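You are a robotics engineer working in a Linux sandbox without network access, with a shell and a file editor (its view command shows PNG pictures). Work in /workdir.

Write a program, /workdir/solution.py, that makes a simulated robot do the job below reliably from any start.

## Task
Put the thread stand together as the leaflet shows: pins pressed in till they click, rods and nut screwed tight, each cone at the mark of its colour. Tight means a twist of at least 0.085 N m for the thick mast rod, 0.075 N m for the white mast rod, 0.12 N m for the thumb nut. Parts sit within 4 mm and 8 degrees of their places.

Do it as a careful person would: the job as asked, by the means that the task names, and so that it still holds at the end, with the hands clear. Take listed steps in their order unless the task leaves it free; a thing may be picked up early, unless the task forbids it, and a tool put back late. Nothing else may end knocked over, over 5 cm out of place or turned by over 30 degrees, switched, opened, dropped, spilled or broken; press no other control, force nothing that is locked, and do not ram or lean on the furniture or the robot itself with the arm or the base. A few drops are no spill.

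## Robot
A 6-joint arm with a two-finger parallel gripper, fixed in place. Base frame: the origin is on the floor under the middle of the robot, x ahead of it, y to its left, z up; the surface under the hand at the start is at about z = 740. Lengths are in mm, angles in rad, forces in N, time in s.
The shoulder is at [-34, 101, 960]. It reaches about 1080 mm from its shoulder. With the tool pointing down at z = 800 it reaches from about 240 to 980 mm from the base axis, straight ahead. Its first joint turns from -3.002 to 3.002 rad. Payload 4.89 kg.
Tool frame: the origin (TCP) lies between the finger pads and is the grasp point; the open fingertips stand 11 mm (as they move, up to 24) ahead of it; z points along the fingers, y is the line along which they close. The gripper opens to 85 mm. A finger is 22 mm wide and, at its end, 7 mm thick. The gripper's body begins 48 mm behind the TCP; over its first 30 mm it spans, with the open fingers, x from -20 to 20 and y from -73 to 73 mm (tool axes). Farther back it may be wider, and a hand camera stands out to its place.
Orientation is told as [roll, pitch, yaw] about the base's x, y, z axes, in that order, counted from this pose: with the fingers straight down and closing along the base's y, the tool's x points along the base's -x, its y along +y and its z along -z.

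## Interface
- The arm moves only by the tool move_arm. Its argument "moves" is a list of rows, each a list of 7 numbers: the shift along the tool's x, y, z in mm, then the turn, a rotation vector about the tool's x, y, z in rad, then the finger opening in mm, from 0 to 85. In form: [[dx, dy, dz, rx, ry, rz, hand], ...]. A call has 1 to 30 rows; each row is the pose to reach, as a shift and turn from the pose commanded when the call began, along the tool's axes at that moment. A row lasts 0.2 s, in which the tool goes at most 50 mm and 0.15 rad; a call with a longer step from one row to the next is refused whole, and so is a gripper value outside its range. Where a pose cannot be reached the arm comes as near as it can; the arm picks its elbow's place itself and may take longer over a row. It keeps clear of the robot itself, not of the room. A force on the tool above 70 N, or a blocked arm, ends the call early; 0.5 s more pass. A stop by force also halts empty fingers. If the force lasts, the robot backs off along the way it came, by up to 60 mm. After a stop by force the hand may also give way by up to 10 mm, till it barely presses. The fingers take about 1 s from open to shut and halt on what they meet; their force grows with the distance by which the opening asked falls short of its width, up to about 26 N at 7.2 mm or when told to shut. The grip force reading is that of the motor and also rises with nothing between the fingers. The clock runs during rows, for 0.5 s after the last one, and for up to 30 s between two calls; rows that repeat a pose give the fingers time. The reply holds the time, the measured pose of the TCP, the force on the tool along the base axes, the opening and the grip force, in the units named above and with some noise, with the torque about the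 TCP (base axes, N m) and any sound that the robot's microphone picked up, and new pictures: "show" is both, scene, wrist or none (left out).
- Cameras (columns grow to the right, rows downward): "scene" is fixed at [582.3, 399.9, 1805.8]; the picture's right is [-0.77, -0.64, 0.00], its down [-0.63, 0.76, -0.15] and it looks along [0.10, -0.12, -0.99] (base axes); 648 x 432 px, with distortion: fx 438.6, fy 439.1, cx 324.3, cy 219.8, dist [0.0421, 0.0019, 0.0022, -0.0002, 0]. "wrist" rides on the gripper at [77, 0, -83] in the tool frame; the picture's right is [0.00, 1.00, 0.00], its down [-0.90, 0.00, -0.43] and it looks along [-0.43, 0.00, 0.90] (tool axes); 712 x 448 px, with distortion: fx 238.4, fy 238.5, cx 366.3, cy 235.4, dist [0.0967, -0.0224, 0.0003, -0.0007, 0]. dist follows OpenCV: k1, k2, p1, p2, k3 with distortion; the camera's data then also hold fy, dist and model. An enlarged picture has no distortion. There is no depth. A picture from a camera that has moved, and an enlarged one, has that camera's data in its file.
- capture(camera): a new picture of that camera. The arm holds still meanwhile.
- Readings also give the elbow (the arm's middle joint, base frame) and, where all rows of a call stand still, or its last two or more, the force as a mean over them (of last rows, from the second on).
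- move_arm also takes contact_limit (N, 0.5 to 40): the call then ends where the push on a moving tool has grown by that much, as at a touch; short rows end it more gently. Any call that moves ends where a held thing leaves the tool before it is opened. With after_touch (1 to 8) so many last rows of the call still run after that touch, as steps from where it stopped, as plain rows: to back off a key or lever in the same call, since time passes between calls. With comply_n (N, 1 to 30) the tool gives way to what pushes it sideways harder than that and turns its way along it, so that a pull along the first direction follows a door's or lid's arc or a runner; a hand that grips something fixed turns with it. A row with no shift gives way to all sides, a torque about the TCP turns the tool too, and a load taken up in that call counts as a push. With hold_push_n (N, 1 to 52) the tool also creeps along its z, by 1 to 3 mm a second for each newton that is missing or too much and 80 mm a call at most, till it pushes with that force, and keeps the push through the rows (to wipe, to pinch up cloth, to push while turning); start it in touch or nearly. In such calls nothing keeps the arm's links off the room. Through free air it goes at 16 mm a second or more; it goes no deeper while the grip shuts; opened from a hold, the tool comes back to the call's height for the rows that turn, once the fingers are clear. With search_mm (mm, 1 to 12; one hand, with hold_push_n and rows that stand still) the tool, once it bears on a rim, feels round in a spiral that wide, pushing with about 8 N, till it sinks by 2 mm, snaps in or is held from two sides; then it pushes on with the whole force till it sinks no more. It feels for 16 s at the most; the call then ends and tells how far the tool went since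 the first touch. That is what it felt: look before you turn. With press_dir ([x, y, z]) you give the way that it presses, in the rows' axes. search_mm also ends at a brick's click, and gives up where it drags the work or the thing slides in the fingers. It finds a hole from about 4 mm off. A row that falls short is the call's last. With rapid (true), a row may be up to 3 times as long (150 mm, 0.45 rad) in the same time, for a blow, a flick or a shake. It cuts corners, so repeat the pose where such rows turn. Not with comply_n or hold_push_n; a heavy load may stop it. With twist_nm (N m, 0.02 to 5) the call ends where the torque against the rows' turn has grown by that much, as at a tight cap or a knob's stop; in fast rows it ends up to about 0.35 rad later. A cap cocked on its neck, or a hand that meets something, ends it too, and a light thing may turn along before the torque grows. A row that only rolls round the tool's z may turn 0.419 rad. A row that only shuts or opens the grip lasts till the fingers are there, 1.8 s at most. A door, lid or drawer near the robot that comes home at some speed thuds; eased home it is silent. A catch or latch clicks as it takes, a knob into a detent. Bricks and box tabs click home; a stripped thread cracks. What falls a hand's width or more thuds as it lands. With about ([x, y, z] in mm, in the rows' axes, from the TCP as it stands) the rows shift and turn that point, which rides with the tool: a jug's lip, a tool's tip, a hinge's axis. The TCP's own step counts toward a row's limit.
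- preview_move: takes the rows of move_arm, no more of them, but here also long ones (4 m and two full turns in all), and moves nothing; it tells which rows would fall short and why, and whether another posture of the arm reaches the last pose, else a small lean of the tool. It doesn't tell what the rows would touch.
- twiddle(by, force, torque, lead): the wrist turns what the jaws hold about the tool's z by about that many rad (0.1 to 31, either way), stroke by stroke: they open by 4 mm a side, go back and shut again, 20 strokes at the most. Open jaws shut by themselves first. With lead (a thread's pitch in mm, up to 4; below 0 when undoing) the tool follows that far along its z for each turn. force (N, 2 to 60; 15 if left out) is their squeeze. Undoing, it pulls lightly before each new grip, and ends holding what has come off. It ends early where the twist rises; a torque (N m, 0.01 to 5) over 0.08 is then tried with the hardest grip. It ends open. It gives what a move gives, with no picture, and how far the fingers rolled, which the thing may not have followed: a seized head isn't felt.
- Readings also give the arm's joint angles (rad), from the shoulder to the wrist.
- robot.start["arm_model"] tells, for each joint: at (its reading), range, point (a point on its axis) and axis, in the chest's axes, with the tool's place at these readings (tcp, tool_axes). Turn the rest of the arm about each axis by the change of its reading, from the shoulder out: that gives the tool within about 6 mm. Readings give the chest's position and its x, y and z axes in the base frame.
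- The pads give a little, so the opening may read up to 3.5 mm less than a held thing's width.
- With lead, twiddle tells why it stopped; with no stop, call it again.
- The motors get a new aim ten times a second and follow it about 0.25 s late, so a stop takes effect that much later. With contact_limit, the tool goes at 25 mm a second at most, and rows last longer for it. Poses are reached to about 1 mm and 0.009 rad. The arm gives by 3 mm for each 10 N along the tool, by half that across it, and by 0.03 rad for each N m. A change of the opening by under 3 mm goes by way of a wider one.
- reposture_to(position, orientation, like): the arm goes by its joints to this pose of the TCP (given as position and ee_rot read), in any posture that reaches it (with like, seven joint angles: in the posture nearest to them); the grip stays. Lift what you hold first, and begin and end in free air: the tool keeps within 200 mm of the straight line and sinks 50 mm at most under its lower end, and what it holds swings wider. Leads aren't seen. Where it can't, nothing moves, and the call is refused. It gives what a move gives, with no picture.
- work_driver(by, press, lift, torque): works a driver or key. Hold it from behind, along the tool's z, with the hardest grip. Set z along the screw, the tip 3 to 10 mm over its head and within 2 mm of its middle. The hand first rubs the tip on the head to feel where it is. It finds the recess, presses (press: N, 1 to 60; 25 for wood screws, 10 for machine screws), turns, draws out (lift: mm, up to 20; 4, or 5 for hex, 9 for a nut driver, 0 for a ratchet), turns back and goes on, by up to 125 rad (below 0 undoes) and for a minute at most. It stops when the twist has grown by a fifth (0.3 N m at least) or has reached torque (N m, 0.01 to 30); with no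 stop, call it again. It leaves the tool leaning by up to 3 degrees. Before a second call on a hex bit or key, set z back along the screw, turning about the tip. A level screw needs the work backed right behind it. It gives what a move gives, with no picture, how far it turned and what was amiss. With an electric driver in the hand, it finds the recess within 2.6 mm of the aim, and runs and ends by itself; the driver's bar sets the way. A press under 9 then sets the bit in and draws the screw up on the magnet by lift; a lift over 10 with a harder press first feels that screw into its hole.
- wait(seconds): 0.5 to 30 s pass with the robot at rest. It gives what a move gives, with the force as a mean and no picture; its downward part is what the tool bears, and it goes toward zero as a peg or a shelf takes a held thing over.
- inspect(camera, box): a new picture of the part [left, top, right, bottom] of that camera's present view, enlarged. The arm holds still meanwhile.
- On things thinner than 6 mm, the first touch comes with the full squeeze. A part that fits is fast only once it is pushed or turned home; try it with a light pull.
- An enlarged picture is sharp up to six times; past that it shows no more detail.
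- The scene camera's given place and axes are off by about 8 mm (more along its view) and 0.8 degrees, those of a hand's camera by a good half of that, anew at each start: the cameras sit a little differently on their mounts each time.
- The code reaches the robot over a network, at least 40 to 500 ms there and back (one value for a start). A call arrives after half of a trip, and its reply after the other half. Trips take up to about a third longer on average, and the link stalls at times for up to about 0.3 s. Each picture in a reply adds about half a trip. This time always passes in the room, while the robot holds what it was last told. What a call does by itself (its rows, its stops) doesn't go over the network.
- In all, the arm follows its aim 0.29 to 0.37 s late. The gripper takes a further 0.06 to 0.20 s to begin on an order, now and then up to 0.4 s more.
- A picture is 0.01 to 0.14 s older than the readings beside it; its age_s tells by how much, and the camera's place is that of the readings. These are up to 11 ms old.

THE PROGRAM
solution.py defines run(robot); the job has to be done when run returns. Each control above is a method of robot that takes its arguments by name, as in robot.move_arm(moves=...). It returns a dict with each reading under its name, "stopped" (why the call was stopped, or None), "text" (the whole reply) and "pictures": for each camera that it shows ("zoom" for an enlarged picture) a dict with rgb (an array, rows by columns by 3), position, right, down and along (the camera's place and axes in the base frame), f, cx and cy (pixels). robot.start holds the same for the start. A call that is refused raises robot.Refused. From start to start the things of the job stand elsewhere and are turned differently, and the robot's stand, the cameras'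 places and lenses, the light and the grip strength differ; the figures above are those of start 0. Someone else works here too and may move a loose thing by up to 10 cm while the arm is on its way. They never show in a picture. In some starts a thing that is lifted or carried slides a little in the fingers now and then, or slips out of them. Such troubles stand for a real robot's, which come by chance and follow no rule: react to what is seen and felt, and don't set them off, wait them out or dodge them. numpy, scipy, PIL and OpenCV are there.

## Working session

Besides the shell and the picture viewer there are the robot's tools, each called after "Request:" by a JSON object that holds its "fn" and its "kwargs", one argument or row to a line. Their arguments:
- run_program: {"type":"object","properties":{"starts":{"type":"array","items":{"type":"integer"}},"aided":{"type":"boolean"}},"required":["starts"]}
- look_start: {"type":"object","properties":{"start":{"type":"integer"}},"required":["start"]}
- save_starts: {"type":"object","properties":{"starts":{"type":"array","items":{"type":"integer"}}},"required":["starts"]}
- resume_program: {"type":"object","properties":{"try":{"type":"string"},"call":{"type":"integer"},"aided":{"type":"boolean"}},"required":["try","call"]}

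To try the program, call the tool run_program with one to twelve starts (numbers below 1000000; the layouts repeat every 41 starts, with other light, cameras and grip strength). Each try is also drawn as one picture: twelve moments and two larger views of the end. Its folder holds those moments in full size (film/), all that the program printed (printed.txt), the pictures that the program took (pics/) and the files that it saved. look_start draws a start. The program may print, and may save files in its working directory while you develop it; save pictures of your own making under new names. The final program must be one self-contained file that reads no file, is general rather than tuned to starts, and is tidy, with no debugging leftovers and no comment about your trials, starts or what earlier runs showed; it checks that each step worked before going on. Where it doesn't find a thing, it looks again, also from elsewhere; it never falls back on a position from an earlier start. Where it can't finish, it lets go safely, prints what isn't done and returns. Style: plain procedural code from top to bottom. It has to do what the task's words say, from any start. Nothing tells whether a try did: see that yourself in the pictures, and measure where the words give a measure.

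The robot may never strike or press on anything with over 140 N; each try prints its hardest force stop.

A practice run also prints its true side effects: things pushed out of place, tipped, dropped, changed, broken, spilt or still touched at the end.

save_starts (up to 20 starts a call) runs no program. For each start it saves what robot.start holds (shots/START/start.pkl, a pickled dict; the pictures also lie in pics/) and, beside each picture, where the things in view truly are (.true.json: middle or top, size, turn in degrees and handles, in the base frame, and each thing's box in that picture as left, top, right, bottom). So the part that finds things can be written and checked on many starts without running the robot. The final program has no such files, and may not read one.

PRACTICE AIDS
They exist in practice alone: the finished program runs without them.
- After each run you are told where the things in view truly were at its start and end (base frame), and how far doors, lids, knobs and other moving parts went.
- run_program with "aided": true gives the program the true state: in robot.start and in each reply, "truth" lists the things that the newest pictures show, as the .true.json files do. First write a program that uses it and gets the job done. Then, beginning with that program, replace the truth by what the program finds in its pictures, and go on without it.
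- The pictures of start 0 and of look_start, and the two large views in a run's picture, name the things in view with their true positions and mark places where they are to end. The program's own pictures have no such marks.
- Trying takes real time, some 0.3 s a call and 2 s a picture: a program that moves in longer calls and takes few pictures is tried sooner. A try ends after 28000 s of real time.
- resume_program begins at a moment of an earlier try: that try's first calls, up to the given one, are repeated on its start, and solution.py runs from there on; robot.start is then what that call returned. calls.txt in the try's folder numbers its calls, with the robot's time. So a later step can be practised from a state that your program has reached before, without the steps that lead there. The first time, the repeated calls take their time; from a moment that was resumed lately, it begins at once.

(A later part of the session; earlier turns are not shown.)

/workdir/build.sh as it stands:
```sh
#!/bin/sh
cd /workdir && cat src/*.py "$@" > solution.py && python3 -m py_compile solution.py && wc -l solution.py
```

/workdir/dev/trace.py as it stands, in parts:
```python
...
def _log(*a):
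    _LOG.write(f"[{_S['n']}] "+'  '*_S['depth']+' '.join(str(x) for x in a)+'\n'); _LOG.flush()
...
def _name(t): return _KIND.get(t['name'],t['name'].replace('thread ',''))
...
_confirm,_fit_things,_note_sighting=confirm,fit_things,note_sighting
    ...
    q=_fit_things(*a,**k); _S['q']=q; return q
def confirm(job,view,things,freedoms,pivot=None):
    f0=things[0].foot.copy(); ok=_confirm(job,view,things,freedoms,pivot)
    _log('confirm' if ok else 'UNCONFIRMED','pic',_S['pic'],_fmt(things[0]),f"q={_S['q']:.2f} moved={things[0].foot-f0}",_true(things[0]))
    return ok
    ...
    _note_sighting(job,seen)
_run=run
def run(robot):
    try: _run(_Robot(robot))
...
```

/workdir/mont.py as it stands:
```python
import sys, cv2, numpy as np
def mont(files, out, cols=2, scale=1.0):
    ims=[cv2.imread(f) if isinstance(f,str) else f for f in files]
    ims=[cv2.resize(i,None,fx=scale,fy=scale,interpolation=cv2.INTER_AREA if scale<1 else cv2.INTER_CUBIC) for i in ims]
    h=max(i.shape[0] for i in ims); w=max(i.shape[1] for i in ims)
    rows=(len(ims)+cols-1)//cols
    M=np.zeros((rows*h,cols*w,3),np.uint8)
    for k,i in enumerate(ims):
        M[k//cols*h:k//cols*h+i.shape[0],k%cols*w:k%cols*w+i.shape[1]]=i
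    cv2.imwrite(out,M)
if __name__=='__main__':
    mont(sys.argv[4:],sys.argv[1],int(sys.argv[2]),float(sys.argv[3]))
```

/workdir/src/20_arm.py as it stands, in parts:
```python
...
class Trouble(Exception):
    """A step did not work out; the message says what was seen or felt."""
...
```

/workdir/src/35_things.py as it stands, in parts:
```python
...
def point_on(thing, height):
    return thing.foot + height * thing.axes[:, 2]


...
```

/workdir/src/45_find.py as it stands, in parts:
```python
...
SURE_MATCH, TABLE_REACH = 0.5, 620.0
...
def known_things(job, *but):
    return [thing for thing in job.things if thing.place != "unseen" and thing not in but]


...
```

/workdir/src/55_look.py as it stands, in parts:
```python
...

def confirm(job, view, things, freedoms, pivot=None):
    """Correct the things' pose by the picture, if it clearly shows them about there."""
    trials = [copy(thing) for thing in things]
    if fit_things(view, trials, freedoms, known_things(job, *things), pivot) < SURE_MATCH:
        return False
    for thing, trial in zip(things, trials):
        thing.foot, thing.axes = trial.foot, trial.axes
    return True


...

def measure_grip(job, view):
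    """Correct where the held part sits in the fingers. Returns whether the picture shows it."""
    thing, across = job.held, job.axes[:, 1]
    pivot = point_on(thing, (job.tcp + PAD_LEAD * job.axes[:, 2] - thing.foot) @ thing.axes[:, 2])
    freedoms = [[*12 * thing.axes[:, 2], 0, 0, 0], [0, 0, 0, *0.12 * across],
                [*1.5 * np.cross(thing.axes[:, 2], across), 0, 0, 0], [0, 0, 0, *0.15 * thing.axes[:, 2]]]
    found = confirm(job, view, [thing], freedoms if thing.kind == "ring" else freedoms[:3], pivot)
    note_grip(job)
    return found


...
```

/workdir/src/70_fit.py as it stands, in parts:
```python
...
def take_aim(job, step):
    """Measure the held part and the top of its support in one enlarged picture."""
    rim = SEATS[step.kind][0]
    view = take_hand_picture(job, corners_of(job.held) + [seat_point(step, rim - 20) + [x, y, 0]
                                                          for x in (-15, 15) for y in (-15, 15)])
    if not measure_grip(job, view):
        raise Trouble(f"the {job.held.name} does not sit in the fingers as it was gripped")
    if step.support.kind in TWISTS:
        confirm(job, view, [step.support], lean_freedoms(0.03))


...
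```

Request:
{"fn": "run_program", "kwargs": {
  "starts": [1],
  "aided": true
}}

```text
start 1: the program ran to its end; ended at 407 s after 172 calls; force stops 0; side effects: ts pin1 is still touched; picture: runs/017_start1/film.png
truly, at the start (base frame, mm): thread stand base middle [678.0, 298.0, 754.0], turned -99.0 degrees; cone holder middle [679.0, 597.0, 758.0], turned -26.0 degrees; red thread cone middle [833.0, 550.0, 782.0], turned 73.0 degrees; cone holder middle [814.0, 400.0, 758.0], turned -64.0 degrees; green thread cone middle [908.0, 497.0, 782.0], turned -17.0 degrees; cone holder middle [549.0, 561.0, 758.0], turned 18.0 degrees; blue thread cone middle [761.0, 498.0, 782.0], turned -161.0 degrees; thread guide ring middle [466.0, 197.0, 746.0], turned -119.0 degrees; spool pin middle [584.0, 156.0, 780.0], turned -99.0 degrees; spool pin middle [629.0, 149.0, 780.0], turned -99.0 degrees; spool pin middle [673.0, 142.0, 780.0], turned -99.0 degrees; thick mast rod middle [727.0, 133.0, 793.0], turned -99.0 degrees; white mast rod middle [782.0, 124.0, 793.0], turned -99.0 degrees; thumb nut middle [821.0, 53.0, 748.0], turned 13.0 degrees; pink kit box right front ear middle [520.0, -123.0, 741.0], turned to -0.0 degrees (shut 90.0, open 0.0); pink kit box inner wall middle [626.0, -88.0, 741.0], turned to 0.0 degrees (shut 90.0, open 0.0)
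truly, at the end (base frame, mm): thread stand base middle [677.0, 298.0, 754.0], turned -99.0 degrees; cone holder middle [679.0, 597.0, 758.0], turned -26.0 degrees; red thread cone middle [833.0, 550.0, 782.0], turned 73.0 degrees; cone holder middle [814.0, 400.0, 758.0], turned -64.0 degrees; green thread cone middle [908.0, 497.0, 782.0], turned -17.0 degrees; cone holder middle [549.0, 561.0, 758.0], turned 18.0 degrees; blue thread cone middle [761.0, 498.0, 782.0], turned -161.0 degrees; thread guide ring middle [466.0, 197.0, 746.0], turned -119.0 degrees; spool pin middle [658.0, 347.0, 781.0], turned -138.0 degrees; spool pin middle [448.0, 188.0, 1012.0], turned -94.0 degrees; spool pin middle [673.0, 142.0, 780.0], turned -99.0 degrees; thick mast rod middle [677.0, 298.0, 805.0], turned -15.0 degrees; white mast rod middle [782.0, 125.0, 793.0], turned -99.0 degrees; thumb nut middle [821.0, 53.0, 748.0], turned 13.0 degrees; pin block middle [683.0, 140.0, 750.0], turned -99.0 degrees; pink kit box right front ear middle [520.0, -123.0, 741.0], turned to -0.0 degrees (shut 90.0, open 0.0)
truly, parts that move: pink kit box right front ear turns from 90 (shut) to 0 (open) degrees: -0 at the start, -0 to -0 on the way, -0 at the end; pink kit box inner wall turns from 90 (shut) to 0 (open) degrees: 0 at the start, 0 to 0 on the way, 0 at the end; pink kit box right side turns from 90 (shut) to 0 (open) degrees: -0 at the start, -0 to -0 on the way, -0 at the end
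Trying again: the pin does not sit in the fingers as it was gripped.
Trying again: the pin does not sit in the fingers as it was gripped.
Trying again: the pin does not sit in the fingers as it was gripped.
Trying again: the pin does not sit in the fingers as it was gripped.
Trying again: the pin does not sit in the fingers as it was gripped.
Stopped: the pin does not sit in the fingers as it was gripped. Not done: pin, pin, holder, holder, holder, red cone, green cone, blue cone, white rod, ring, nut.
```

```bash
cd /workdir && cat > tr.sh <<'E'
#!/bin/bash
# tr.sh RUN FROM TO
d=$(ls -d /workdir/runs/$1_* | sed -n "${4:-1}p"); [ -d "/workdir/runs/$1" ] && d=/workdir/runs/$1
awk -v a=${2:-0} -v b=${3:-9999} '{n=substr($1,2)+0} n>=a && n<=b' $d/trace.txt | grep -v "\. wait\|> choose_\|> travel\|> mean_tw" | sed "s/{'contact_limit': \([0-9.]*\)}/L\1/; s/stopped in row \([0-9]*\): the force on the tool changed.*/TOUCH r\1/; s/  */ /g" | cut -c1-190
E
chmod +x tr.sh; ./tr.sh 017 30 158
```

```text
[30] . move 6 L5 t=45.4 p=[727.0, 133.7, 837.2] F=[0.0, 0.4, -0.3] Tz=0.01 w=17.5 
[30] > seat_part thick rod
[30] < choose_seating [[677.3 299.2 875.4]/1.48/0.00 [677.3 299.2 823.4]/1.48/0.00] 0s
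[31] . move 16 L5 t=49.3 p=[727.0, 134.1, 911.5] F=[0.0, 0.5, -0.7] Tz=0.0 w=17.5 
[32] . move 15 t=53.1 p=[677.0, 299.5, 911.3] F=[-0.4, 0.3, -0.2] Tz=-0.02 w=17.5 
[33] . move 9 L5 t=55.6 p=[677.3, 299.6, 875.3] F=[0.3, 0.1, -0.8] Tz=0.04 w=17.5 
[33] > locate_stand
[34] confirm pic 19 <base done [677.3 298.9 740.2] lean0.0> q=0.99 moved=[ 0. -0.1 0. ] true-est=[ 0.7 -0.9 -0.2] ttilt=0 tyaw=-99.0
[34] > take_aim thick rod
[35] confirm pic 20 <thick rod held [677.3 300.7 808.3] lean0.2> q=0.74 moved=[0.1 1.5 0.1] true-est=[-0.4 -0.6 0.2] ttilt=0 tyaw=-15.0
[35] > lower_into_place thick rod [0 0]
[36] . move 8 L4 t=58.5 p=[676.8, 298.4, 841.8] F=[-1.1, 0.6, -1.0] Tz=0.02 w=17.5 
[37] . move 12 L3 t=60.8 p=[677.3, 297.6, 829.7] F=[-0.5, -0.6, 0.1] Tz=-0.03 w=17.5 TOUCH r8
[37] < lower_into_place 5.570 3s
[37] > start_thread thick rod
[38] . move 15 t=64.6 p=[677.1, 297.9, 829.4] F=[2.3, -5.6, -0.3] Tz=0.0 w=17.5 
[39] . move 15 t=68.3 p=[677.4, 298.2, 829.0] F=[-1.8, -3.3, 0.6] Tz=0.04 w=17.5 
[39] > holds_against_pull
[41] . move 2 t=70.7 p=[677.3, 298.3, 829.0] F=[-0.5, -6.5, -2.2] Tz=0.02 w=17.5 
[42] . move 11 L3.5 t=72.6 p=[677.4, 298.3, 829.0] F=[-2.3, -4.1, 0.0] Tz=-0.01 w=17.5 TOUCH r6
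[43] . move 2 t=73.8 p=[677.4, 298.3, 829.0] F=[-1.8, -3.3, -0.2] Tz=0.04 w=17.5 
[43] < holds_against_pull True 4s
[43] < start_thread True 9s
[43] > let_go seated
[44] . move 1 t=75.3 p=[677.4, 298.2, 829.0] F=[-0.02, -0.08, -0.19] Tz=-0.01 w=31.1 
[45] . move 16 L5 t=79.3 p=[678.0, 300.7, 903.9] F=[-0.4, 1.0, 0.3] Tz=-0.02 w=31.6 
[45] < seat_part None 23s
[45] > screw_tight thick rod
[45] > come_over <thick rod seated [677.3 298.9 763.2] lean0.0> 1.454
[46] . move 1 t=80.4 p=[678.1, 300.7, 903.9] F=[0.19, -0.04, -0.07] Tz=0.01 w=38.4 
[47] . move 17 t=84.6 p=[677.7, 298.6, 901.8] F=[-0.3, 0.0, 0.8] Tz=0.01 w=38.4 
[48] . move 17 t=88.8 p=[677.2, 298.9, 898.3] F=[0.7, -0.1, 0.4] Tz=0.0 w=38.4 
[49] confirm pic 21 <thick rod seated [676.6 298. 763.2] lean0.0> q=0.91 moved=[-0.7 -0.9 0. ] true-est=[ 0.4 -0. -1.7] ttilt=0 tyaw=138.0
[50] . move 15 L4 t=92.8 p=[676.7, 298.0, 830.6] F=[-0.2, 0.1, 0.3] Tz=-0.03 w=38.4 
[51] . twid 0 {'by': 25, 'force': 25, 'torque': 0.08, 'lead': 1.0} t=158.8 p=[677.2, 298.0, 828.0] F=[-0.04, 0.05, 0.13] Tz=-0.08 w=26.4 ['fingers rolled: 19.548', 'strokes: 7']
[52] . twid 0 {'by': 25, 'force': 25, 'torque': 0.08, 'lead': 1.0} t=227.5 p=[677.1, 298.0, 827.2] F=[-0.05, -0.19, 0.1] Tz=-0.02 w=27.1 the twist at the wrist rose to the torque asked for [
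[53] . move 1 t=228.7 p=[677.1, 297.9, 827.2] F=[-0.11, 0.17, -0.18] Tz=0.0 w=38.2 
[54] . move 11 t=231.6 p=[676.9, 298.1, 822.8] F=[0.3, 0.3, 1.0] Tz=-0.02 w=38.2 
[62] < mean_twist 0.001 3s
[63] . move 1 t=242.2 p=[677.2, 298.0, 823.0] F=[0.54, -0.13, -0.03] Tz=0.03 w=17.8 
[64] . move 2 t=243.4 p=[677.0, 297.7, 823.0] F=[2.8, -0.3, 0.1] Tz=0.11 w=17.8 
[65] . move 2 t=244.6 p=[677.2, 298.0, 823.0] F=[0.6, -0.3, 0.0] Tz=0.16 w=17.8 
[71] < mean_twist 0.068 3s
[72] . move 2 t=252.5 p=[677.1, 298.0, 823.0] F=[4.4, -0.8, 0.6] Tz=0.16 w=17.8 
[78] < mean_twist 0.070 6s
[79] . move 2 t=260.4 p=[677.0, 297.9, 823.0] F=[2.1, -1.0, 0.2] Tz=0.3 w=17.2 
[85] < mean_twist 0.198 6s
[86] . move 1 t=268.6 p=[676.9, 297.9, 823.9] F=[0.32, -0.27, -0.49] Tz=-0.02 w=38.4 
[87] . move 16 L5 t=272.6 p=[676.9, 297.7, 895.9] F=[0.2, -0.1, 0.6] Tz=0.04 w=38.4 
[87] < screw_tight None 88s
[87] > check_seated thick rod
[88] confirm pic 22 <thick rod seated [677. 299.4 756.2] lean0.0> q=0.97 moved=[-0.3 0.4 0. ] true-est=[-0. -1.4 0.3] ttilt=0 tyaw=-15.0
[88] < do_step None 123s
[88] > do_step pin
[88] > pick_up <pin loose [582.7 157.2 745.2] lean0.0>
[89] . move 1 t=274.2 p=[676.9, 297.7, 895.8] F=[-0.1, 0.27, -0.22] Tz=0.01 w=26.5 
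[89] < choose_grasp [[582.7 157.2 868.1]/0.04/0.00 [582.7 157.2 808.2]/0.04/0.00] 0s
[90] . move 11 t=277.2 p=[581.3, 157.2, 868.5] F=[0.3, 1.3, -0.5] Tz=0.0 w=26.5 
[90] > refresh
[91] confirm pic 23 <pin loose [583.8 156.8 745.2] lean0.0> q=0.70 moved=[ 1.2 -0.4 0. ] true-est=[ 0.2 -0.8 -0.2] ttilt=0 tyaw=-99.0
[91] confirm pic 23 <pin loose [628.6 149.7 745.2] lean0.0> q=0.68 moved=[0.2 0.5 0. ] true-est=[ 0.4 -0.7 -0.2] ttilt=0 tyaw=-99.0
[91] UNCONFIRMED pic 23 <pin loose [673.3 142.7 745.2] lean0.0> q=0.43 moved=[0. 0. 0.] true-est=[-0.3 -0.7 -0.2] ttilt=0 tyaw=-99.0
[92] confirm pic 24 <pin loose [672.4 142.9 745.2] lean0.0> q=0.87 moved=[-0.9 0.2 0. ] true-est=[ 0.6 -0.9 -0.2] ttilt=0 tyaw=-99.0
[92] confirm pic 24 <pin loose [672.4 142.9 745.2] lean0.0> q=0.89 moved=[ 0. -0. 0.] true-est=[ 0.6 -0.9 -0.2] ttilt=0 tyaw=-99.0
[92] confirm pic 24 <ring loose [464.8 197.4 740.2] lean0.0> q=0.83 moved=[ 0.9 -1.8 0. ] true-est=[ 1.2 -0.4 -0.2] ttilt=0 tyaw=-119.0
[93] confirm pic 25 <pin loose [583.6 156.7 745.2] lean0.0> q=0.90 moved=[-0.2 -0.1 0. ] true-est=[ 0.4 -0.7 -0.2] ttilt=0 tyaw=-99.0
[93] confirm pic 25 <pin loose [583.6 156.7 745.2] lean0.0> q=0.90 moved=[-0. 0. 0.] true-est=[ 0.4 -0.7 -0.2] ttilt=0 tyaw=-99.0
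[93] < choose_grasp [[583.6 156.7 868.1]/0.04/0.00 [583.6 156.7 808.2]/0.04/0.00] 0s
[94] . move 13 L4 t=281.5 p=[582.9, 156.7, 808.4] F=[0.2, 0.0, -0.1] Tz=-0.01 w=26.5 
[95] . move 1 t=282.9 p=[582.8, 156.6, 808.3] F=[-0.24, -0.52, 0.06] Tz=0.0 w=7.7 
[96] . move 6 L5 t=284.8 p=[582.7, 156.8, 832.8] F=[0.4, 0.0, -0.5] Tz=0.02 w=7.7 
[96] > seat_part pin
[96] < choose_seating [[657.9 347.9 859.3]/-0.62/-0.01 [657.9 347.9 808.3]/-0.62/-0.01] 0s
[97] . move 16 L5 t=288.8 p=[583.5, 157.2, 906.9] F=[0.2, -0.4, -0.8] Tz=0.0 w=7.7 
[98] . move 9 t=291.4 p=[657.6, 348.5, 907.1] F=[-0.6, -0.3, -0.6] Tz=-0.02 w=7.7 
[99] . move 11 L5 t=294.3 p=[657.7, 347.9, 859.2] F=[0.1, -0.9, -0.9] Tz=-0.03 w=7.7 
[99] > locate_stand
[100] confirm pic 26 <base done [677. 299. 740.2] lean0.0> q=0.89 moved=[-0.3 0.1 0. ] true-est=[ 0. -1. -0.2] ttilt=0 tyaw=-99.0
[100] > take_aim pin
[101] confirm pic 27 <pin held [658.7 347.2 795.4] lean0.5> q=0.67 moved=[ 0.5 -0.4 -0.7] true-est=[ 0.1 -0. 0.6] ttilt=0 tyaw=-137.0
[101] > lower_into_place pin [0 0]
[102] . move 8 L4 t=297.2 p=[656.7, 347.8, 825.9] F=[-0.6, -0.5, -0.1] Tz=0.0 w=7.7 
[103] . move 11 L3 t=299.4 p=[656.5, 348.3, 816.1] F=[1.0, -0.6, -0.9] Tz=0.0 w=7.7 TOUCH r8
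[103] < lower_into_place 3.938 4s
[103] > press_held_pin
[104] . move 3 t=300.8 p=[656.5, 348.3, 816.4] F=[-0.17, -0.2, 2.28] Tz=-0.01 w=7.7 
[105] . move 3 t=302.1 p=[656.3, 348.4, 815.5] F=[-0.52, -0.05, 3.77] Tz=0.0 w=7.7 
[106] . move 3 t=303.5 p=[656.4, 348.4, 815.3] F=[-0.8, -0.2, 4.25] Tz=0.0 w=7.7 
[107] . move 3 t=304.9 p=[656.7, 348.3, 814.0] F=[-0.59, -0.49, 4.24] Tz=0.01 w=7.7 
[108] . move 3 t=306.2 p=[656.7, 348.3, 813.6] F=[-1.04, -0.27, 5.94] Tz=0.01 w=7.7 
[109] . move 3 t=307.7 p=[656.5, 348.4, 812.9] F=[-2.35, -0.62, 6.63] Tz=0.03 w=7.7 
[110] . move 3 t=309.1 p=[656.4, 348.4, 812.6] F=[-2.37, -0.67, 8.39] Tz=0.01 w=7.7 
[111] . move 3 t=310.4 p=[656.6, 348.5, 812.4] F=[-2.97, -0.91, 10.14] Tz=0.0 w=7.7 
[112] . move 3 t=311.8 p=[656.6, 348.6, 812.2] F=[-2.85, -0.72, 11.07] Tz=0.02 w=7.7 
[113] . move 3 t=313.1 p=[656.7, 348.1, 809.8] F=[-2.17, -1.18, 8.97] Tz=-0.01 w=7.7 
[114] . move 3 t=314.6 p=[656.5, 348.3, 808.6] F=[-2.36, -0.73, 8.38] Tz=0.02 w=7.7 ['heard: snap']
[114] > holds_against_pull
[116] . move 4 t=317.4 p=[656.5, 348.2, 808.6] F=[0.2, -0.8, 2.5] Tz=-0.01 w=7.7 
[117] . move 11 L3.5 t=319.4 p=[656.4, 348.2, 808.6] F=[-0.5, -0.2, -0.8] Tz=0.0 w=7.7 TOUCH r7
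[118] . move 2 t=320.5 p=[656.4, 348.2, 808.6] F=[-0.2, -0.2, 0.1] Tz=-0.02 w=7.7 
[118] < holds_against_pull True 5s
[118] < press_held_pin True 18s
[118] > let_go seated
[119] . move 1 t=321.9 p=[656.3, 348.2, 807.5] F=[-0.27, -0.16, 0.02] Tz=0.0 w=21.5 
[120] . move 12 L5 t=325.1 p=[656.7, 349.1, 858.7] F=[-0.7, -0.4, 0.0] Tz=0.02 w=21.5 
[120] < seat_part None 34s
[120] > check_seated pin
[121] confirm pic 28 <pin seated [658.3 347.5 745.2] lean1.3> q=0.85 moved=[0. 0. 0.] true-est=[ 0.3 -1. 0.8] ttilt=1 tyaw=-138.0
[121] < do_step None 45s
[121] > do_step pin
[121] > pick_up <pin loose [628.6 149.7 745.2] lean0.0>
[122] . move 1 t=326.5 p=[656.7, 349.1, 858.6] F=[0.12, 0.31, 0.0] Tz=0.01 w=25.7 
[122] < choose_grasp [[628.6 149.7 868.1]/0.03/0.00 [628.6 149.7 808.2]/0.03/0.00] 0s
[123] . move 3 L5 t=327.9 p=[656.7, 349.1, 867.9] F=[-0.9, -0.2, 0.1] Tz=-0.04 w=25.7 
[124] . move 2 t=329.1 p=[637.4, 330.3, 868.3] F=[-0.2, 0.2, 0.2] Tz=0.02 w=25.7 
[125] . move 9 t=331.6 p=[613.5, 161.8, 867.3] F=[-0.2, 0.0, -0.6] Tz=0.0 w=25.7 
[126] . move 2 t=332.8 p=[628.2, 149.4, 867.7] F=[1.2, -0.5, 0.9] Tz=0.01 w=25.7 
[126] > refresh
[127] confirm pic 29 <pin loose [628.4 149.9 745.2] lean0.0> q=0.64 moved=[-0.2 0.2 0. ] true-est=[ 0.6 -0.9 -0.2] ttilt=0 tyaw=-99.0
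[127] UNCONFIRMED pic 29 <pin loose [672.4 142.9 745.2] lean0.0> q=0.50 moved=[0. 0. 0.] true-est=[ 0.6 -0.9 -0.2] ttilt=0 tyaw=-99.0
[128] confirm pic 30 <pin loose [672.6 143. 745.2] lean0.0> q=0.89 moved=[0.2 0.1 0. ] true-est=[ 0.4 -1. -0.2] ttilt=0 tyaw=-99.0
[128] confirm pic 30 <pin loose [672.6 143. 745.2] lean0.0> q=0.88 moved=[-0. -0. 0.] true-est=[ 0.4 -1. -0.2] ttilt=0 tyaw=-99.0
[129] confirm pic 31 <pin loose [628.1 150. 745.2] lean0.0> q=0.86 moved=[-0.2 0.1 0. ] true-est=[ 0.9 -1. -0.2] ttilt=0 tyaw=-99.0
[129] confirm pic 31 <pin loose [628.1 150. 745.2] lean0.0> q=0.86 moved=[-0. 0. 0.] true-est=[ 0.9 -1. -0.2] ttilt=0 tyaw=-99.0
[129] < choose_grasp [[628.1 150. 868.1]/0.03/0.00 [628.1 150. 808.2]/0.03/0.00] 0s
[130] . move 13 L4 t=337.0 p=[627.7, 149.3, 808.3] F=[0.0, -0.4, 0.4] Tz=0.03 w=25.7 
[131] . move 1 t=338.4 p=[627.6, 149.3, 808.4] F=[-0.09, -0.1, -0.01] Tz=-0.01 w=8.2 
[132] . move 6 L5 t=340.4 p=[627.7, 149.9, 832.8] F=[-0.6, -0.2, 0.0] Tz=-0.01 w=8.2 
[132] > seat_part pin
[132] < choose_seating [[643.8 258.4 859.4]/0.25/-0.00 [643.8 258.4 808.4]/0.25/-0.00] 0s
[133] . move 16 L5 t=344.3 p=[628.0, 150.2, 907.7] F=[-0.2, -0.1, 0.4] Tz=0.02 w=8.2 
[134] . move 7 t=346.5 p=[644.1, 259.1, 907.5] F=[0.1, 0.0, -0.2] Tz=-0.01 w=8.2 
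[135] . move 11 L5 t=349.4 p=[643.8, 259.3, 859.3] F=[0.3, 0.2, -0.5] Tz=-0.02 w=8.2 
[135] > locate_stand
[136] confirm pic 32 <base done [676.8 299.1 740.2] lean0.0> q=0.81 moved=[-0.2 0.1 0. ] true-est=[ 0.2 -1.1 -0.2] ttilt=0 tyaw=-99.0
[136] > take_aim pin
[137] UNCONFIRMED pic 33 <pin held [644.3 259.4 796.1] lean0.1> q=0.49 moved=[0. 0. 0.] true-est=[ 0.7 -0.4 -0.1] ttilt=0 tyaw=-86.0
[137] ! take_aim the pin does not sit in the fingers as it was gripped
[137] ! seat_part the pin does not sit in the fingers as it was gripped
[137] ! do_step the pin does not sit in the fingers as it was gripped
[137] > do_step pin
[137] > seat_part pin
[137] < choose_seating [[643.5 258.5 859.4]/0.25/-0.00 [643.5 258.5 808.4]/0.25/-0.00] 0s
[138] . move 11 L5 t=352.9 p=[643.5, 258.1, 907.5] F=[0.5, -0.2, -0.3] Tz=0.01 w=8.2 
[139] . move 11 L5 t=355.9 p=[643.6, 258.3, 858.9] F=[0.4, -0.3, -0.1] Tz=0.0 w=8.2 
[139] > locate_stand
[140] confirm pic 34 <base done [676.7 299.3 740.2] lean0.0> q=0.80 moved=[-0.1 0.2 0. ] true-est=[ 0.3 -1.3 -0.2] ttilt=0 tyaw=-99.0
[140] > take_aim pin
[141] UNCONFIRMED pic 35 <pin held [644.1 258.4 795.7] lean0.1> q=0.40 moved=[0. 0. 0.] true-est=[-0.1 0.6 0.3] ttilt=0 tyaw=-86.0
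[141] ! take_aim the pin does not sit in the fingers as it was gripped
[141] ! seat_part the pin does not sit in the fingers as it was gripped
[141] ! do_step the pin does not sit in the fingers as it was gripped
[141] > do_step pin
[141] > seat_part pin
[141] < choose_seating [[643.5 258.8 859.4]/0.26/-0.00 [643.5 258.8 808.4]/0.26/-0.00] 0s
[142] . move 11 L5 t=359.4 p=[643.5, 258.5, 907.4] F=[1.1, 0.0, -0.2] Tz=0.03 w=8.2 
[143] . move 11 L5 t=362.3 p=[644.0, 258.1, 859.4] F=[-0.5, -0.7, -1.4] Tz=0.01 w=8.2 
[143] > locate_stand
[144] confirm pic 36 <base done [676.8 299.2 740.2] lean0.0> q=0.81 moved=[ 0. -0.1 0. ] true-est=[ 0.2 -1.2 -0.2] ttilt=0 tyaw=-99.0
[144] > take_aim pin
[145] UNCONFIRMED pic 37 <pin held [644.5 258.2 796.2] lean0.1> q=0.34 moved=[0. 0. 0.] true-est=[ 0.5 -0.2 -0.2] ttilt=0 tyaw=-86.0
[145] ! take_aim the pin does not sit in the fingers as it was gripped
[145] ! seat_part the pin does not sit in the fingers as it was gripped
[145] ! do_step the pin does not sit in the fingers as it was gripped
[145] > do_step pin
[145] > seat_part pin
[145] < choose_seating [[643.5 258.7 859.4]/0.25/-0.00 [643.5 258.7 808.4]/0.25/-0.00] 0s
[146] . move 11 L5 t=365.8 p=[643.2, 258.5, 907.6] F=[0.4, 0.1, -0.2] Tz=-0.02 w=8.2 
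[147] . move 11 L5 t=368.8 p=[643.1, 258.6, 859.3] F=[-0.5, 0.0, -0.6] Tz=0.04 w=8.2 
[147] > locate_stand
[148] confirm pic 38 <base done [676.7 299.3 740.2] lean0.0> q=0.81 moved=[-0.1 0. 0. ] true-est=[ 0.3 -1.3 -0.2] ttilt=0 tyaw=-99.0
[148] > take_aim pin
[149] UNCONFIRMED pic 39 <pin held [643.6 258.7 796.1] lean0.1> q=0.39 moved=[0. 0. 0.] true-est=[ 0.4 0.3 -0.1] ttilt=0 tyaw=-86.0
[149] ! take_aim the pin does not sit in the fingers as it was gripped
[149] ! seat_part the pin does not sit in the fingers as it was gripped
[149] ! do_step the pin does not sit in the fingers as it was gripped
[149] > do_step pin
[149] > seat_part pin
[149] < choose_seating [[643.4 258.7 859.4]/0.26/-0.00 [643.4 258.7 808.4]/0.26/-0.00] 0s
[150] . move 11 L5 t=372.2 p=[643.0, 258.5, 907.3] F=[0.4, 0.6, 0.1] Tz=0.03 w=8.2 
[151] . move 11 L5 t=375.2 p=[643.2, 259.7, 859.7] F=[1.0, -0.2, 0.0] Tz=0.0 w=8.2 
[151] > locate_stand
[152] confirm pic 40 <base done [677. 299.1 740.2] lean0.0> q=0.82 moved=[ 0.3 -0.2 0. ] true-est=[ 0. -1.1 -0.2] ttilt=0 tyaw=-99.0
[152] > take_aim pin
[153] confirm pic 41 <pin held [641.9 259.4 801.8] lean3.0> q=0.54 moved=[-1.7 -0.5 5.3] true-est=[ 0.3 0.2 -5.8] ttilt=0 tyaw=-86.0
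[153] > lower_into_place pin [0 0]
[154] . move 9 L4 t=378.2 p=[642.7, 258.5, 820.2] F=[-0.7, 1.1, -1.1] Tz=0.0 w=8.2 
[155] . move 11 L3 t=379.4 p=[642.9, 258.7, 819.2] F=[0.3, 0.0, 0.0] Tz=-0.01 w=8.2 TOUCH r3
[155] < lower_into_place -5.094 2s
[155] > press_held_pin
[156] . move 3 t=380.8 p=[642.9, 258.7, 819.2] F=[-0.48, -0.21, 2.42] Tz=0.0 w=8.2 
[157] . move 3 t=382.1 p=[642.9, 258.7, 819.1] F=[-0.54, -0.36, 4.89] Tz=0.01 w=8.2 
[158] . move 3 t=383.5 p=[643.0, 258.7, 819.1] F=[-1.31, -0.05, 6.8] Tz=0.0 w=8.2 
```

```bash
cd /workdir && cat > pic.py <<'E'
import glob,sys
from mont import mont
d=sys.argv[1]; d=d if '_' in d else sorted(glob.glob(f'runs/{d}_*'))[0].split('/')[1]
f=[x for x in sorted(glob.glob(f'runs/{d}/pics/*.png'),key=lambda x:int(x.split('/')[-1].split('_')[0])) if not x.split('/')[-1].startswith('000')]
import cv2,numpy as np
ims=[]
for i in sys.argv[2:]:
    im=cv2.imread(f[int(i)-1]); im=np.clip((im/255.)**0.75*280,0,255).astype(np.uint8); cv2.putText(im,i,(5,20),0,0.7,(0,255,255),2); ims.append(im)
mont(ims,'tmp/a.png',2 if len(ims)<=4 else 3,1.0 if len(ims)<=4 else 0.75)
E
python3 pic.py 017 27 33 37 28
```

```text
(no output)
```

View /workdir/tmp/a.png

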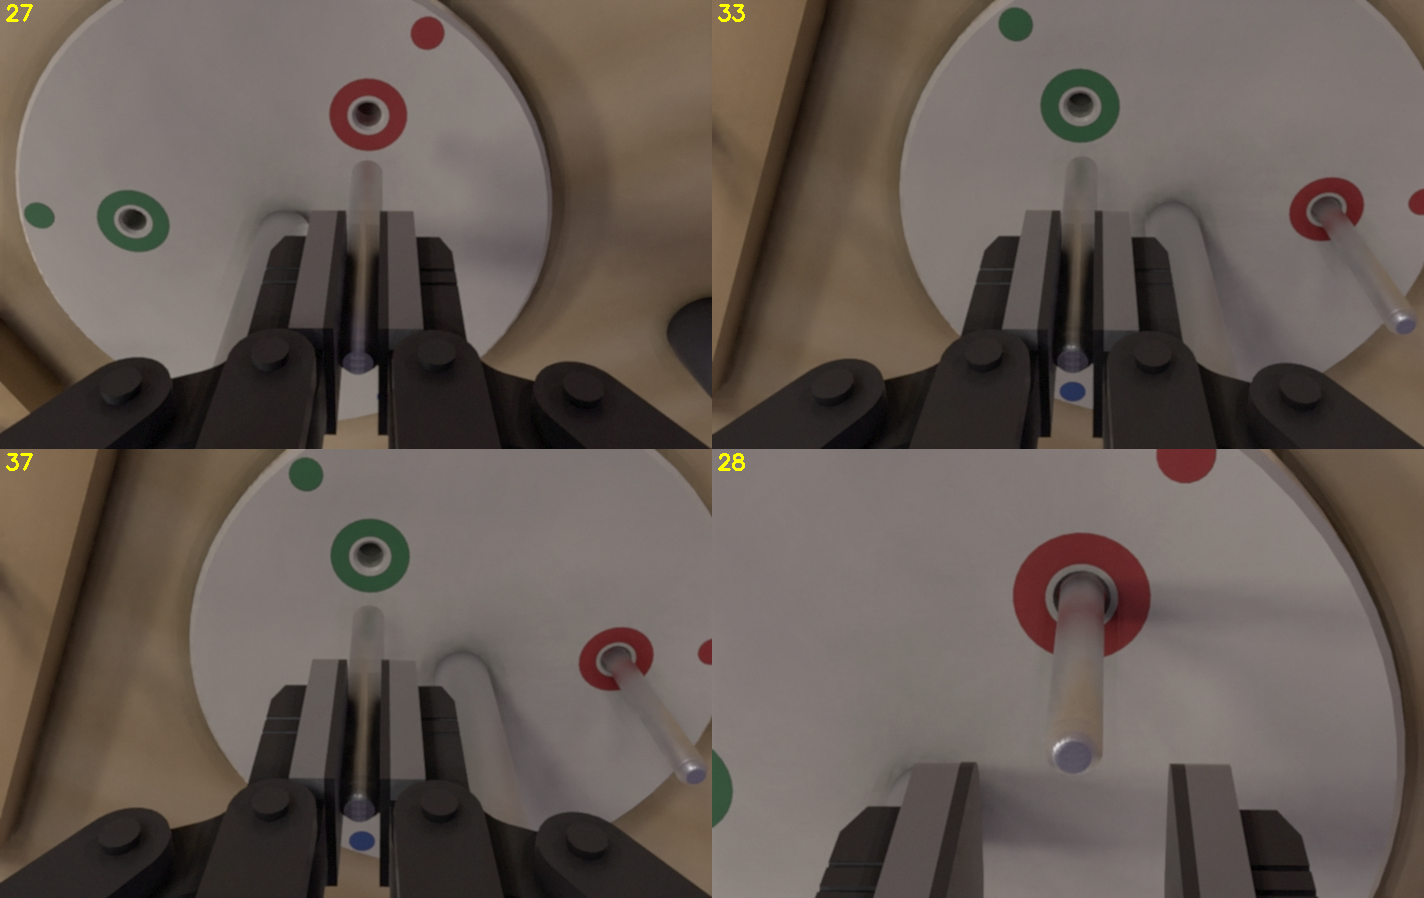

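```bash
cd /workdir && python3 - <<'E'
def sub(f,a,b):
    s=open(f).read(); assert a in s,(f,a); open(f,'w').write(s.replace(a,b,1))
sub('src/70_fit.py','''    if not measure_grip(job, view):
        raise Trouble(f"the {job.held.name} does not sit in the fingers as it was gripped")
''','''    measure_grip(job, view)
''')
sub('src/55_look.py','def confirm(job, view, things, freedoms, pivot=None):','def confirm(job, view, things, freedoms, pivot=None, least=SURE_MATCH):')
sub('src/55_look.py','pivot) < SURE_MATCH:','pivot) < least:')
sub('src/55_look.py','freedoms[:3], pivot)','freedoms[:3], pivot, 0.65)')
sub('dev/trace.py','def confirm(job,view,things,freedoms,pivot=None):','def confirm(job,view,things,*a,**k):')
sub('dev/trace.py','ok=_confirm(job,view,things,freedoms,pivot)','ok=_confirm(job,view,things,*a,**k)')
sub('dev/trace.py','_run=run\n','''_measure_grip=measure_grip
def measure_grip(job,view):
    th=job.held; mid=point_on(th,th.shape.height/2)
    c=sorted([t for t in _S['truth'] or [] if _name(t)==th.name],key=lambda t:np.linalg.norm(np.array(t['centre'])-mid))
    if c: _log('INHAND',th.name,'tool-frame true-est',(np.array(c[0]['centre'])-mid)@job.axes,'tilt',c[0]['tilt'],'est lean %.1f'%np.degrees(np.arccos(min(1,th.axes[2,2]))))
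    _pickle.dump(dict(pic=view.given,whole={'f':view.native_focal},mount=job.mount,hand=view.hand,thing=vars(copy(th)),truth=c[:1],others=[vars(t) for t in known_things(job,th)]),open(f"grip{_S['pic']:03d}.pkl",'wb'))
    return _measure_grip(job,view)
_run=run
''')
E
./build.sh dev/trace.py
```

```text
1530 solution.py
```

Request:
{"fn": "run_program", "kwargs": {
  "starts": [1,2,3,4],
  "aided": true
}}

```text
start 1: the program ran to its end; ended at 761 s after 356 calls; force stops 0; side effects: ts holder2 is still touched; picture: runs/018_start1/film.png
truly, at the start (base frame, mm): thread stand base middle [678.0, 298.0, 754.0], turned -99.0 degrees; cone holder middle [679.0, 597.0, 758.0], turned -26.0 degrees; red thread cone middle [833.0, 550.0, 782.0], turned 73.0 degrees; cone holder middle [814.0, 400.0, 758.0], turned -64.0 degrees; green thread cone middle [908.0, 497.0, 782.0], turned -17.0 degrees; cone holder middle [549.0, 561.0, 758.0], turned 18.0 degrees; blue thread cone middle [761.0, 498.0, 782.0], turned -161.0 degrees; thread guide ring middle [466.0, 197.0, 746.0], turned -119.0 degrees; spool pin middle [584.0, 156.0, 780.0], turned -99.0 degrees; spool pin middle [629.0, 149.0, 780.0], turned -99.0 degrees; spool pin middle [673.0, 142.0, 780.0], turned -99.0 degrees; thick mast rod middle [727.0, 133.0, 793.0], turned -99.0 degrees; white mast rod middle [782.0, 124.0, 793.0], turned -99.0 degrees; thumb nut middle [821.0, 53.0, 748.0], turned 13.0 degrees; pink kit box right front ear middle [520.0, -123.0, 741.0], turned to -0.0 degrees (shut 90.0, open 0.0); pink kit box inner wall middle [626.0, -88.0, 741.0], turned to 0.0 degrees (shut 90.0, open 0.0)
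truly, at the end (base frame, mm): thread stand base middle [677.0, 298.0, 754.0], turned -99.0 degrees; cone holder middle [679.0, 597.0, 758.0], turned -26.0 degrees; red thread cone middle [833.0, 550.0, 782.0], turned 73.0 degrees; cone holder middle [814.0, 400.0, 758.0], turned -64.0 degrees; green thread cone middle [908.0, 497.0, 782.0], turned -17.0 degrees; cone holder middle [446.0, 187.0, 1030.0], turned -15.0 degrees; blue thread cone middle [761.0, 498.0, 782.0], turned -161.0 degrees; thread guide ring middle [466.0, 197.0, 746.0], turned -119.0 degrees; spool pin middle [658.0, 348.0, 781.0], turned -139.0 degrees; spool pin middle [645.0, 258.0, 781.0], turned -89.0 degrees; spool pin middle [729.0, 290.0, 781.0], turned -87.0 degrees; thick mast rod middle [677.0, 298.0, 805.0], turned -15.0 degrees; white mast rod middle [782.0, 125.0, 793.0], turned -99.0 degrees; thumb nut middle [821.0, 53.0, 748.0], turned 13.0 degrees; pin block middle [683.0, 141.0, 750.0], turned -99.0 degrees; pink kit box right front ear middle [520.0, -123.0, 741.0], turned to -0.0 degrees (shut 90.0, open 0.0)
truly, parts that move: pink kit box right front ear turns from 90 (shut) to 0 (open) degrees: -0 at the start, -0 to -0 on the way, -0 at the end; pink kit box inner wall turns from 90 (shut) to 0 (open) degrees: 0 at the start, 0 to 0 on the way, 0 at the end; pink kit box right side turns from 90 (shut) to 0 (open) degrees: -0 at the start, -0 to -0 on the way, -0 at the end
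Trying again: the hand met something on its way.
Trying again: the hand met something on its way.
Trying again: the hand met something on its way.
Trying again: the hand met something on its way.
Trying again: the hand met something on its way.
Trying again: the hand met something on its way.
Trying again: the hand met something on its way.
Trying again: the holder does not go into its place.
Trying again: the hand met something on its way.
Stopped: the hand met something on its way. Not done: holder, holder, holder, red cone, green cone, blue cone, white rod, ring, nut.

start 2: the program ran to its end; ended at 1422 s after 592 calls; force stops 0; side effects: ts guide is still touched; picture: runs/018_start2/film.png
truly, at the start (base frame, mm): thread stand base middle [318.0, 638.0, 754.0], turned -66.0 degrees; cone holder middle [183.0, 463.0, 758.0], turned -93.0 degrees; red thread cone middle [284.0, 981.0, 782.0], turned -65.0 degrees; cone holder middle [91.0, 709.0, 758.0], turned 18.0 degrees; green thread cone middle [236.0, 878.0, 782.0], turned -3.0 degrees; cone holder middle [93.0, 568.0, 758.0], turned -110.0 degrees; blue thread cone middle [108.0, 820.0, 782.0], turned -4.0 degrees; thread guide ring middle [287.0, 305.0, 746.0], turned 114.0 degrees; spool pin middle [353.0, 473.0, 780.0], turned -54.0 degrees; spool pin middle [389.0, 500.0, 780.0], turned -54.0 degrees; spool pin middle [426.0, 526.0, 780.0], turned -54.0 degrees; thick mast rod middle [470.0, 559.0, 793.0], turned -54.0 degrees; white mast rod middle [515.0, 591.0, 793.0], turned -54.0 degrees; thumb nut middle [610.0, 454.0, 748.0], turned -146.0 degrees; pin block middle [434.0, 532.0, 750.0], turned -54.0 degrees
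truly, at the end (base frame, mm): thread stand base middle [315.0, 637.0, 754.0], turned -66.0 degrees; cone holder middle [273.0, 668.0, 774.0], turned -43.0 degrees; red thread cone middle [273.0, 668.0, 798.0], turned -154.0 degrees; green thread cone middle [309.0, 585.0, 798.0], turned -18.0 degrees; cone holder middle [309.0, 586.0, 774.0], turned -130.0 degrees; blue thread cone middle [363.0, 659.0, 798.0], turned -28.0 degrees; thread guide ring middle [226.0, 406.0, 1017.0], turned 118.0 degrees; spool pin middle [273.0, 668.0, 781.0], turned -96.0 degrees; spool pin middle [309.0, 585.0, 780.0], turned -46.0 degrees; thick mast rod middle [315.0, 637.0, 805.0], turned 29.0 degrees; white mast rod middle [315.0, 637.0, 890.0], turned 22.0 degrees; thumb nut middle [610.0, 454.0, 748.0], turned -146.0 degrees; pin block middle [433.0, 533.0, 750.0], turned -54.0 degrees; pink kit box right front ear middle [505.0, 230.0, 741.0], turned to -0.0 degrees (shut 90.0, open 0.0)
truly, parts that move: pink kit box right side turns from 90 (shut) to 0 (open) degrees: -0 at the start, -0 to -0 on the way, -0 at the end; pink kit box right front ear turns from 90 (shut) to 0 (open) degrees: -0 at the start, -0 to -0 on the way, -0 at the end; pink kit box inner wall turns from 90 (shut) to 0 (open) degrees: 0 at the start, 0 to 0 on the way, 0 at the end; pink kit box wall top turns from 90 (shut) to 0 (open) degrees: -0 at the start, -0 to -0 on the way, -0 at the end
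Trying again: the hand met something on its way.
Trying again: the hand met something on its way.
Trying again: the hand met something on its way.
Trying again: the hand met something on its way.
Trying again: the hand met something on its way.
Trying again: the base has been moved.
Trying again: the ring does not go into its place.
Trying again: the ring does not go into its place.
Trying again: the ring does not go into its place.
Trying again: the base has been moved.
Stopped: the base has been moved. Not done: ring, nut.

start 3: the program ran to its end; ended at 1089 s after 454 calls; force stops 0; side effects: none; picture: runs/018_start3/film.png
truly, at the start (base frame, mm): thread stand base middle [713.0, 354.0, 754.0], turned -104.0 degrees; cone holder middle [764.0, 609.0, 758.0], turned -162.0 degrees; red thread cone middle [826.0, 548.0, 782.0], turned -104.0 degrees; cone holder middle [650.0, 589.0, 758.0], turned -170.0 degrees; green thread cone middle [963.0, 557.0, 782.0], turned 95.0 degrees; cone holder middle [548.0, 423.0, 758.0], turned 154.0 degrees; blue thread cone middle [481.0, 527.0, 782.0], turned 65.0 degrees; thread guide ring middle [531.0, 85.0, 746.0], turned -56.0 degrees; thick mast rod middle [763.0, 168.0, 793.0], turned -99.0 degrees; white mast rod middle [817.0, 160.0, 793.0], turned -99.0 degrees; thumb nut middle [829.0, 67.0, 748.0], turned -68.0 degrees
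truly, at the end (base frame, mm): thread stand base middle [713.0, 354.0, 754.0], turned -104.0 degrees; cone holder middle [764.0, 341.0, 774.0], turned 164.0 degrees; red thread cone middle [699.0, 404.0, 798.0], turned -56.0 degrees; green thread cone middle [679.0, 317.0, 798.0], turned 83.0 degrees; blue thread cone middle [779.0, 405.0, 778.0], turned -114.0 degrees; thread guide ring middle [531.0, 85.0, 746.0], turned -56.0 degrees; thick mast rod middle [713.0, 354.0, 805.0], turned -15.0 degrees; white mast rod middle [817.0, 159.0, 793.0], turned -99.0 degrees; thumb nut middle [829.0, 67.0, 748.0], turned -68.0 degrees; pin block middle [718.0, 174.0, 750.0], turned -99.0 degrees; pink kit box right front ear middle [555.0, -88.0, 741.0], turned to -0.0 degrees (shut 90.0, open 0.0)
truly, parts that move: pink kit box right front ear turns from 90 (shut) to 0 (open) degrees: -0 at the start, -0 to -0 on the way, -0 at the end; pink kit box inner wall turns from 90 (shut) to 0 (open) degrees: 0 at the start, 0 to 0 on the way, 0 at the end; pink kit box wall top turns from 90 (shut) to 0 (open) degrees: -0 at the start, -0 to -0 on the way, -0 at the end
Trying again: the hand met something on its way.
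Trying again: the holder does not go into its place.
Trying again: the blue cone slipped out of the fingers.
Trying again: the blue cone is nowhere to be seen.
Trying again: the blue cone is nowhere to be seen.
Trying again: the blue cone is nowhere to be seen.
Trying again: the blue cone is nowhere to be seen.
Stopped: the blue cone is nowhere to be seen. Not done: blue cone, white rod, ring, nut.

start 4: the program crashed; ended at 422 s after 178 calls; force stops 0; side effects: ts pin1 is still touched; picture: runs/018_start4/film.png
truly, at the start (base frame, mm): thread stand base middle [678.0, 369.0, 754.0], turned -99.0 degrees; cone holder middle [565.0, 535.0, 758.0], turned -44.0 degrees; red thread cone middle [696.0, 636.0, 782.0], turned 123.0 degrees; cone holder middle [591.0, 641.0, 758.0], turned 88.0 degrees; green thread cone middle [755.0, 547.0, 782.0], turned -100.0 degrees; cone holder middle [876.0, 575.0, 758.0], turned 68.0 degrees; blue thread cone middle [465.0, 523.0, 782.0], turned -108.0 degrees; thread guide ring middle [472.0, 173.0, 746.0], turned -148.0 degrees; spool pin middle [615.0, 218.0, 780.0], turned -105.0 degrees; spool pin middle [658.0, 206.0, 780.0], turned -105.0 degrees; spool pin middle [702.0, 194.0, 780.0], turned -105.0 degrees; thick mast rod middle [755.0, 180.0, 793.0], turned -105.0 degrees; white mast rod middle [808.0, 165.0, 793.0], turned -105.0 degrees; thumb nut middle [662.0, 96.0, 748.0], turned -98.0 degrees; pink kit box inner wall middle [626.0, -18.0, 741.0], turned to 0.0 degrees (shut 90.0, open 0.0); pink kit box right front ear middle [520.0, -53.0, 741.0], turned to -0.0 degrees (shut 90.0, open 0.0)
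truly, at the end (base frame, mm): thread stand base middle [676.0, 368.0, 754.0], turned -99.0 degrees; cone holder middle [565.0, 535.0, 758.0], turned -44.0 degrees; red thread cone middle [696.0, 636.0, 782.0], turned 123.0 degrees; cone holder middle [591.0, 641.0, 758.0], turned 88.0 degrees; green thread cone middle [755.0, 547.0, 782.0], turned -100.0 degrees; cone holder middle [876.0, 575.0, 758.0], turned 68.0 degrees; blue thread cone middle [465.0, 523.0, 782.0], turned -108.0 degrees; thread guide ring middle [472.0, 173.0, 746.0], turned -148.0 degrees; spool pin middle [658.0, 416.0, 781.0], turned -133.0 degrees; spool pin middle [644.0, 328.0, 780.0], turned -90.0 degrees; spool pin middle [702.0, 194.0, 780.0], turned -106.0 degrees; thick mast rod middle [676.0, 368.0, 805.0], turned 135.0 degrees; white mast rod middle [808.0, 164.0, 793.0], turned -106.0 degrees; thumb nut middle [662.0, 96.0, 748.0], turned -98.0 degrees; pin block middle [711.0, 191.0, 750.0], turned -106.0 degrees; pink kit box inner wall middle [626.0, -18.0, 741.0], turned to 0.0 degrees (shut 90.0, open 0.0)
truly, parts that move: pink kit box inner wall turns from 90 (shut) to 0 (open) degrees: 0 at the start, 0 to 0 on the way, 0 at the end; pink kit box right front ear turns from 90 (shut) to 0 (open) degrees: -0 at the start, -0 to -0 on the way, -0 at the end; pink kit box right side turns from 90 (shut) to 0 (open) degrees: -0 at the start, -0 to -0 on the way, -0 at the end
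Trying again: the hand met something on its way.
Trying again: the hand met something on its way.
Trying again: the hand met something on its way.
Trying again: the hand met something on its way.
Trying again: the hand met something on its way.
Stopped: the hand met something on its way. Not done: pin, pin, holder, holder, holder, red cone, green cone, blue cone, white rod, ring, nut.
Traceback (most recent call last):
  File "solution.py", line 1529, in run
    try: _run(_Robot(robot))
         ~~~~^^^^^^^^^^^^^^^
  File "solution.py", line 1452, in run
    travel(job, drawn_in_pose(job, bearing(job.base.foot - SHOULDER)))
    ~~~~~~^^^^^^^^^^^^^^^^^^^^^^^^^^^^^^^^^^^^^^^^^^^^^^^^^^^^^^^^^^^^
  File "solution.py", line 1497, in g
    try: r=f(*a,**k)
           ~^^^^^^^^
  File "solution.py", line 915, in travel
    go_gently(job, tops[0])
    ~~~~~~~~~^^^^^^^^^^^^^^
  File "solution.py", line 898, in go_gently
    go(job, pose, step=5.0, contact_limit=5)
    ~~^^^^^^^^^^^^^^^^^^^^^^^^^^^^^^^^^^^^^^
  File "solution.py", line 892, in go
    raise Trouble("the hand met something on its way" if "force" in stop else f"the arm stopped: {stop}")
<run_path>.Trouble: the hand met something on its way
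```

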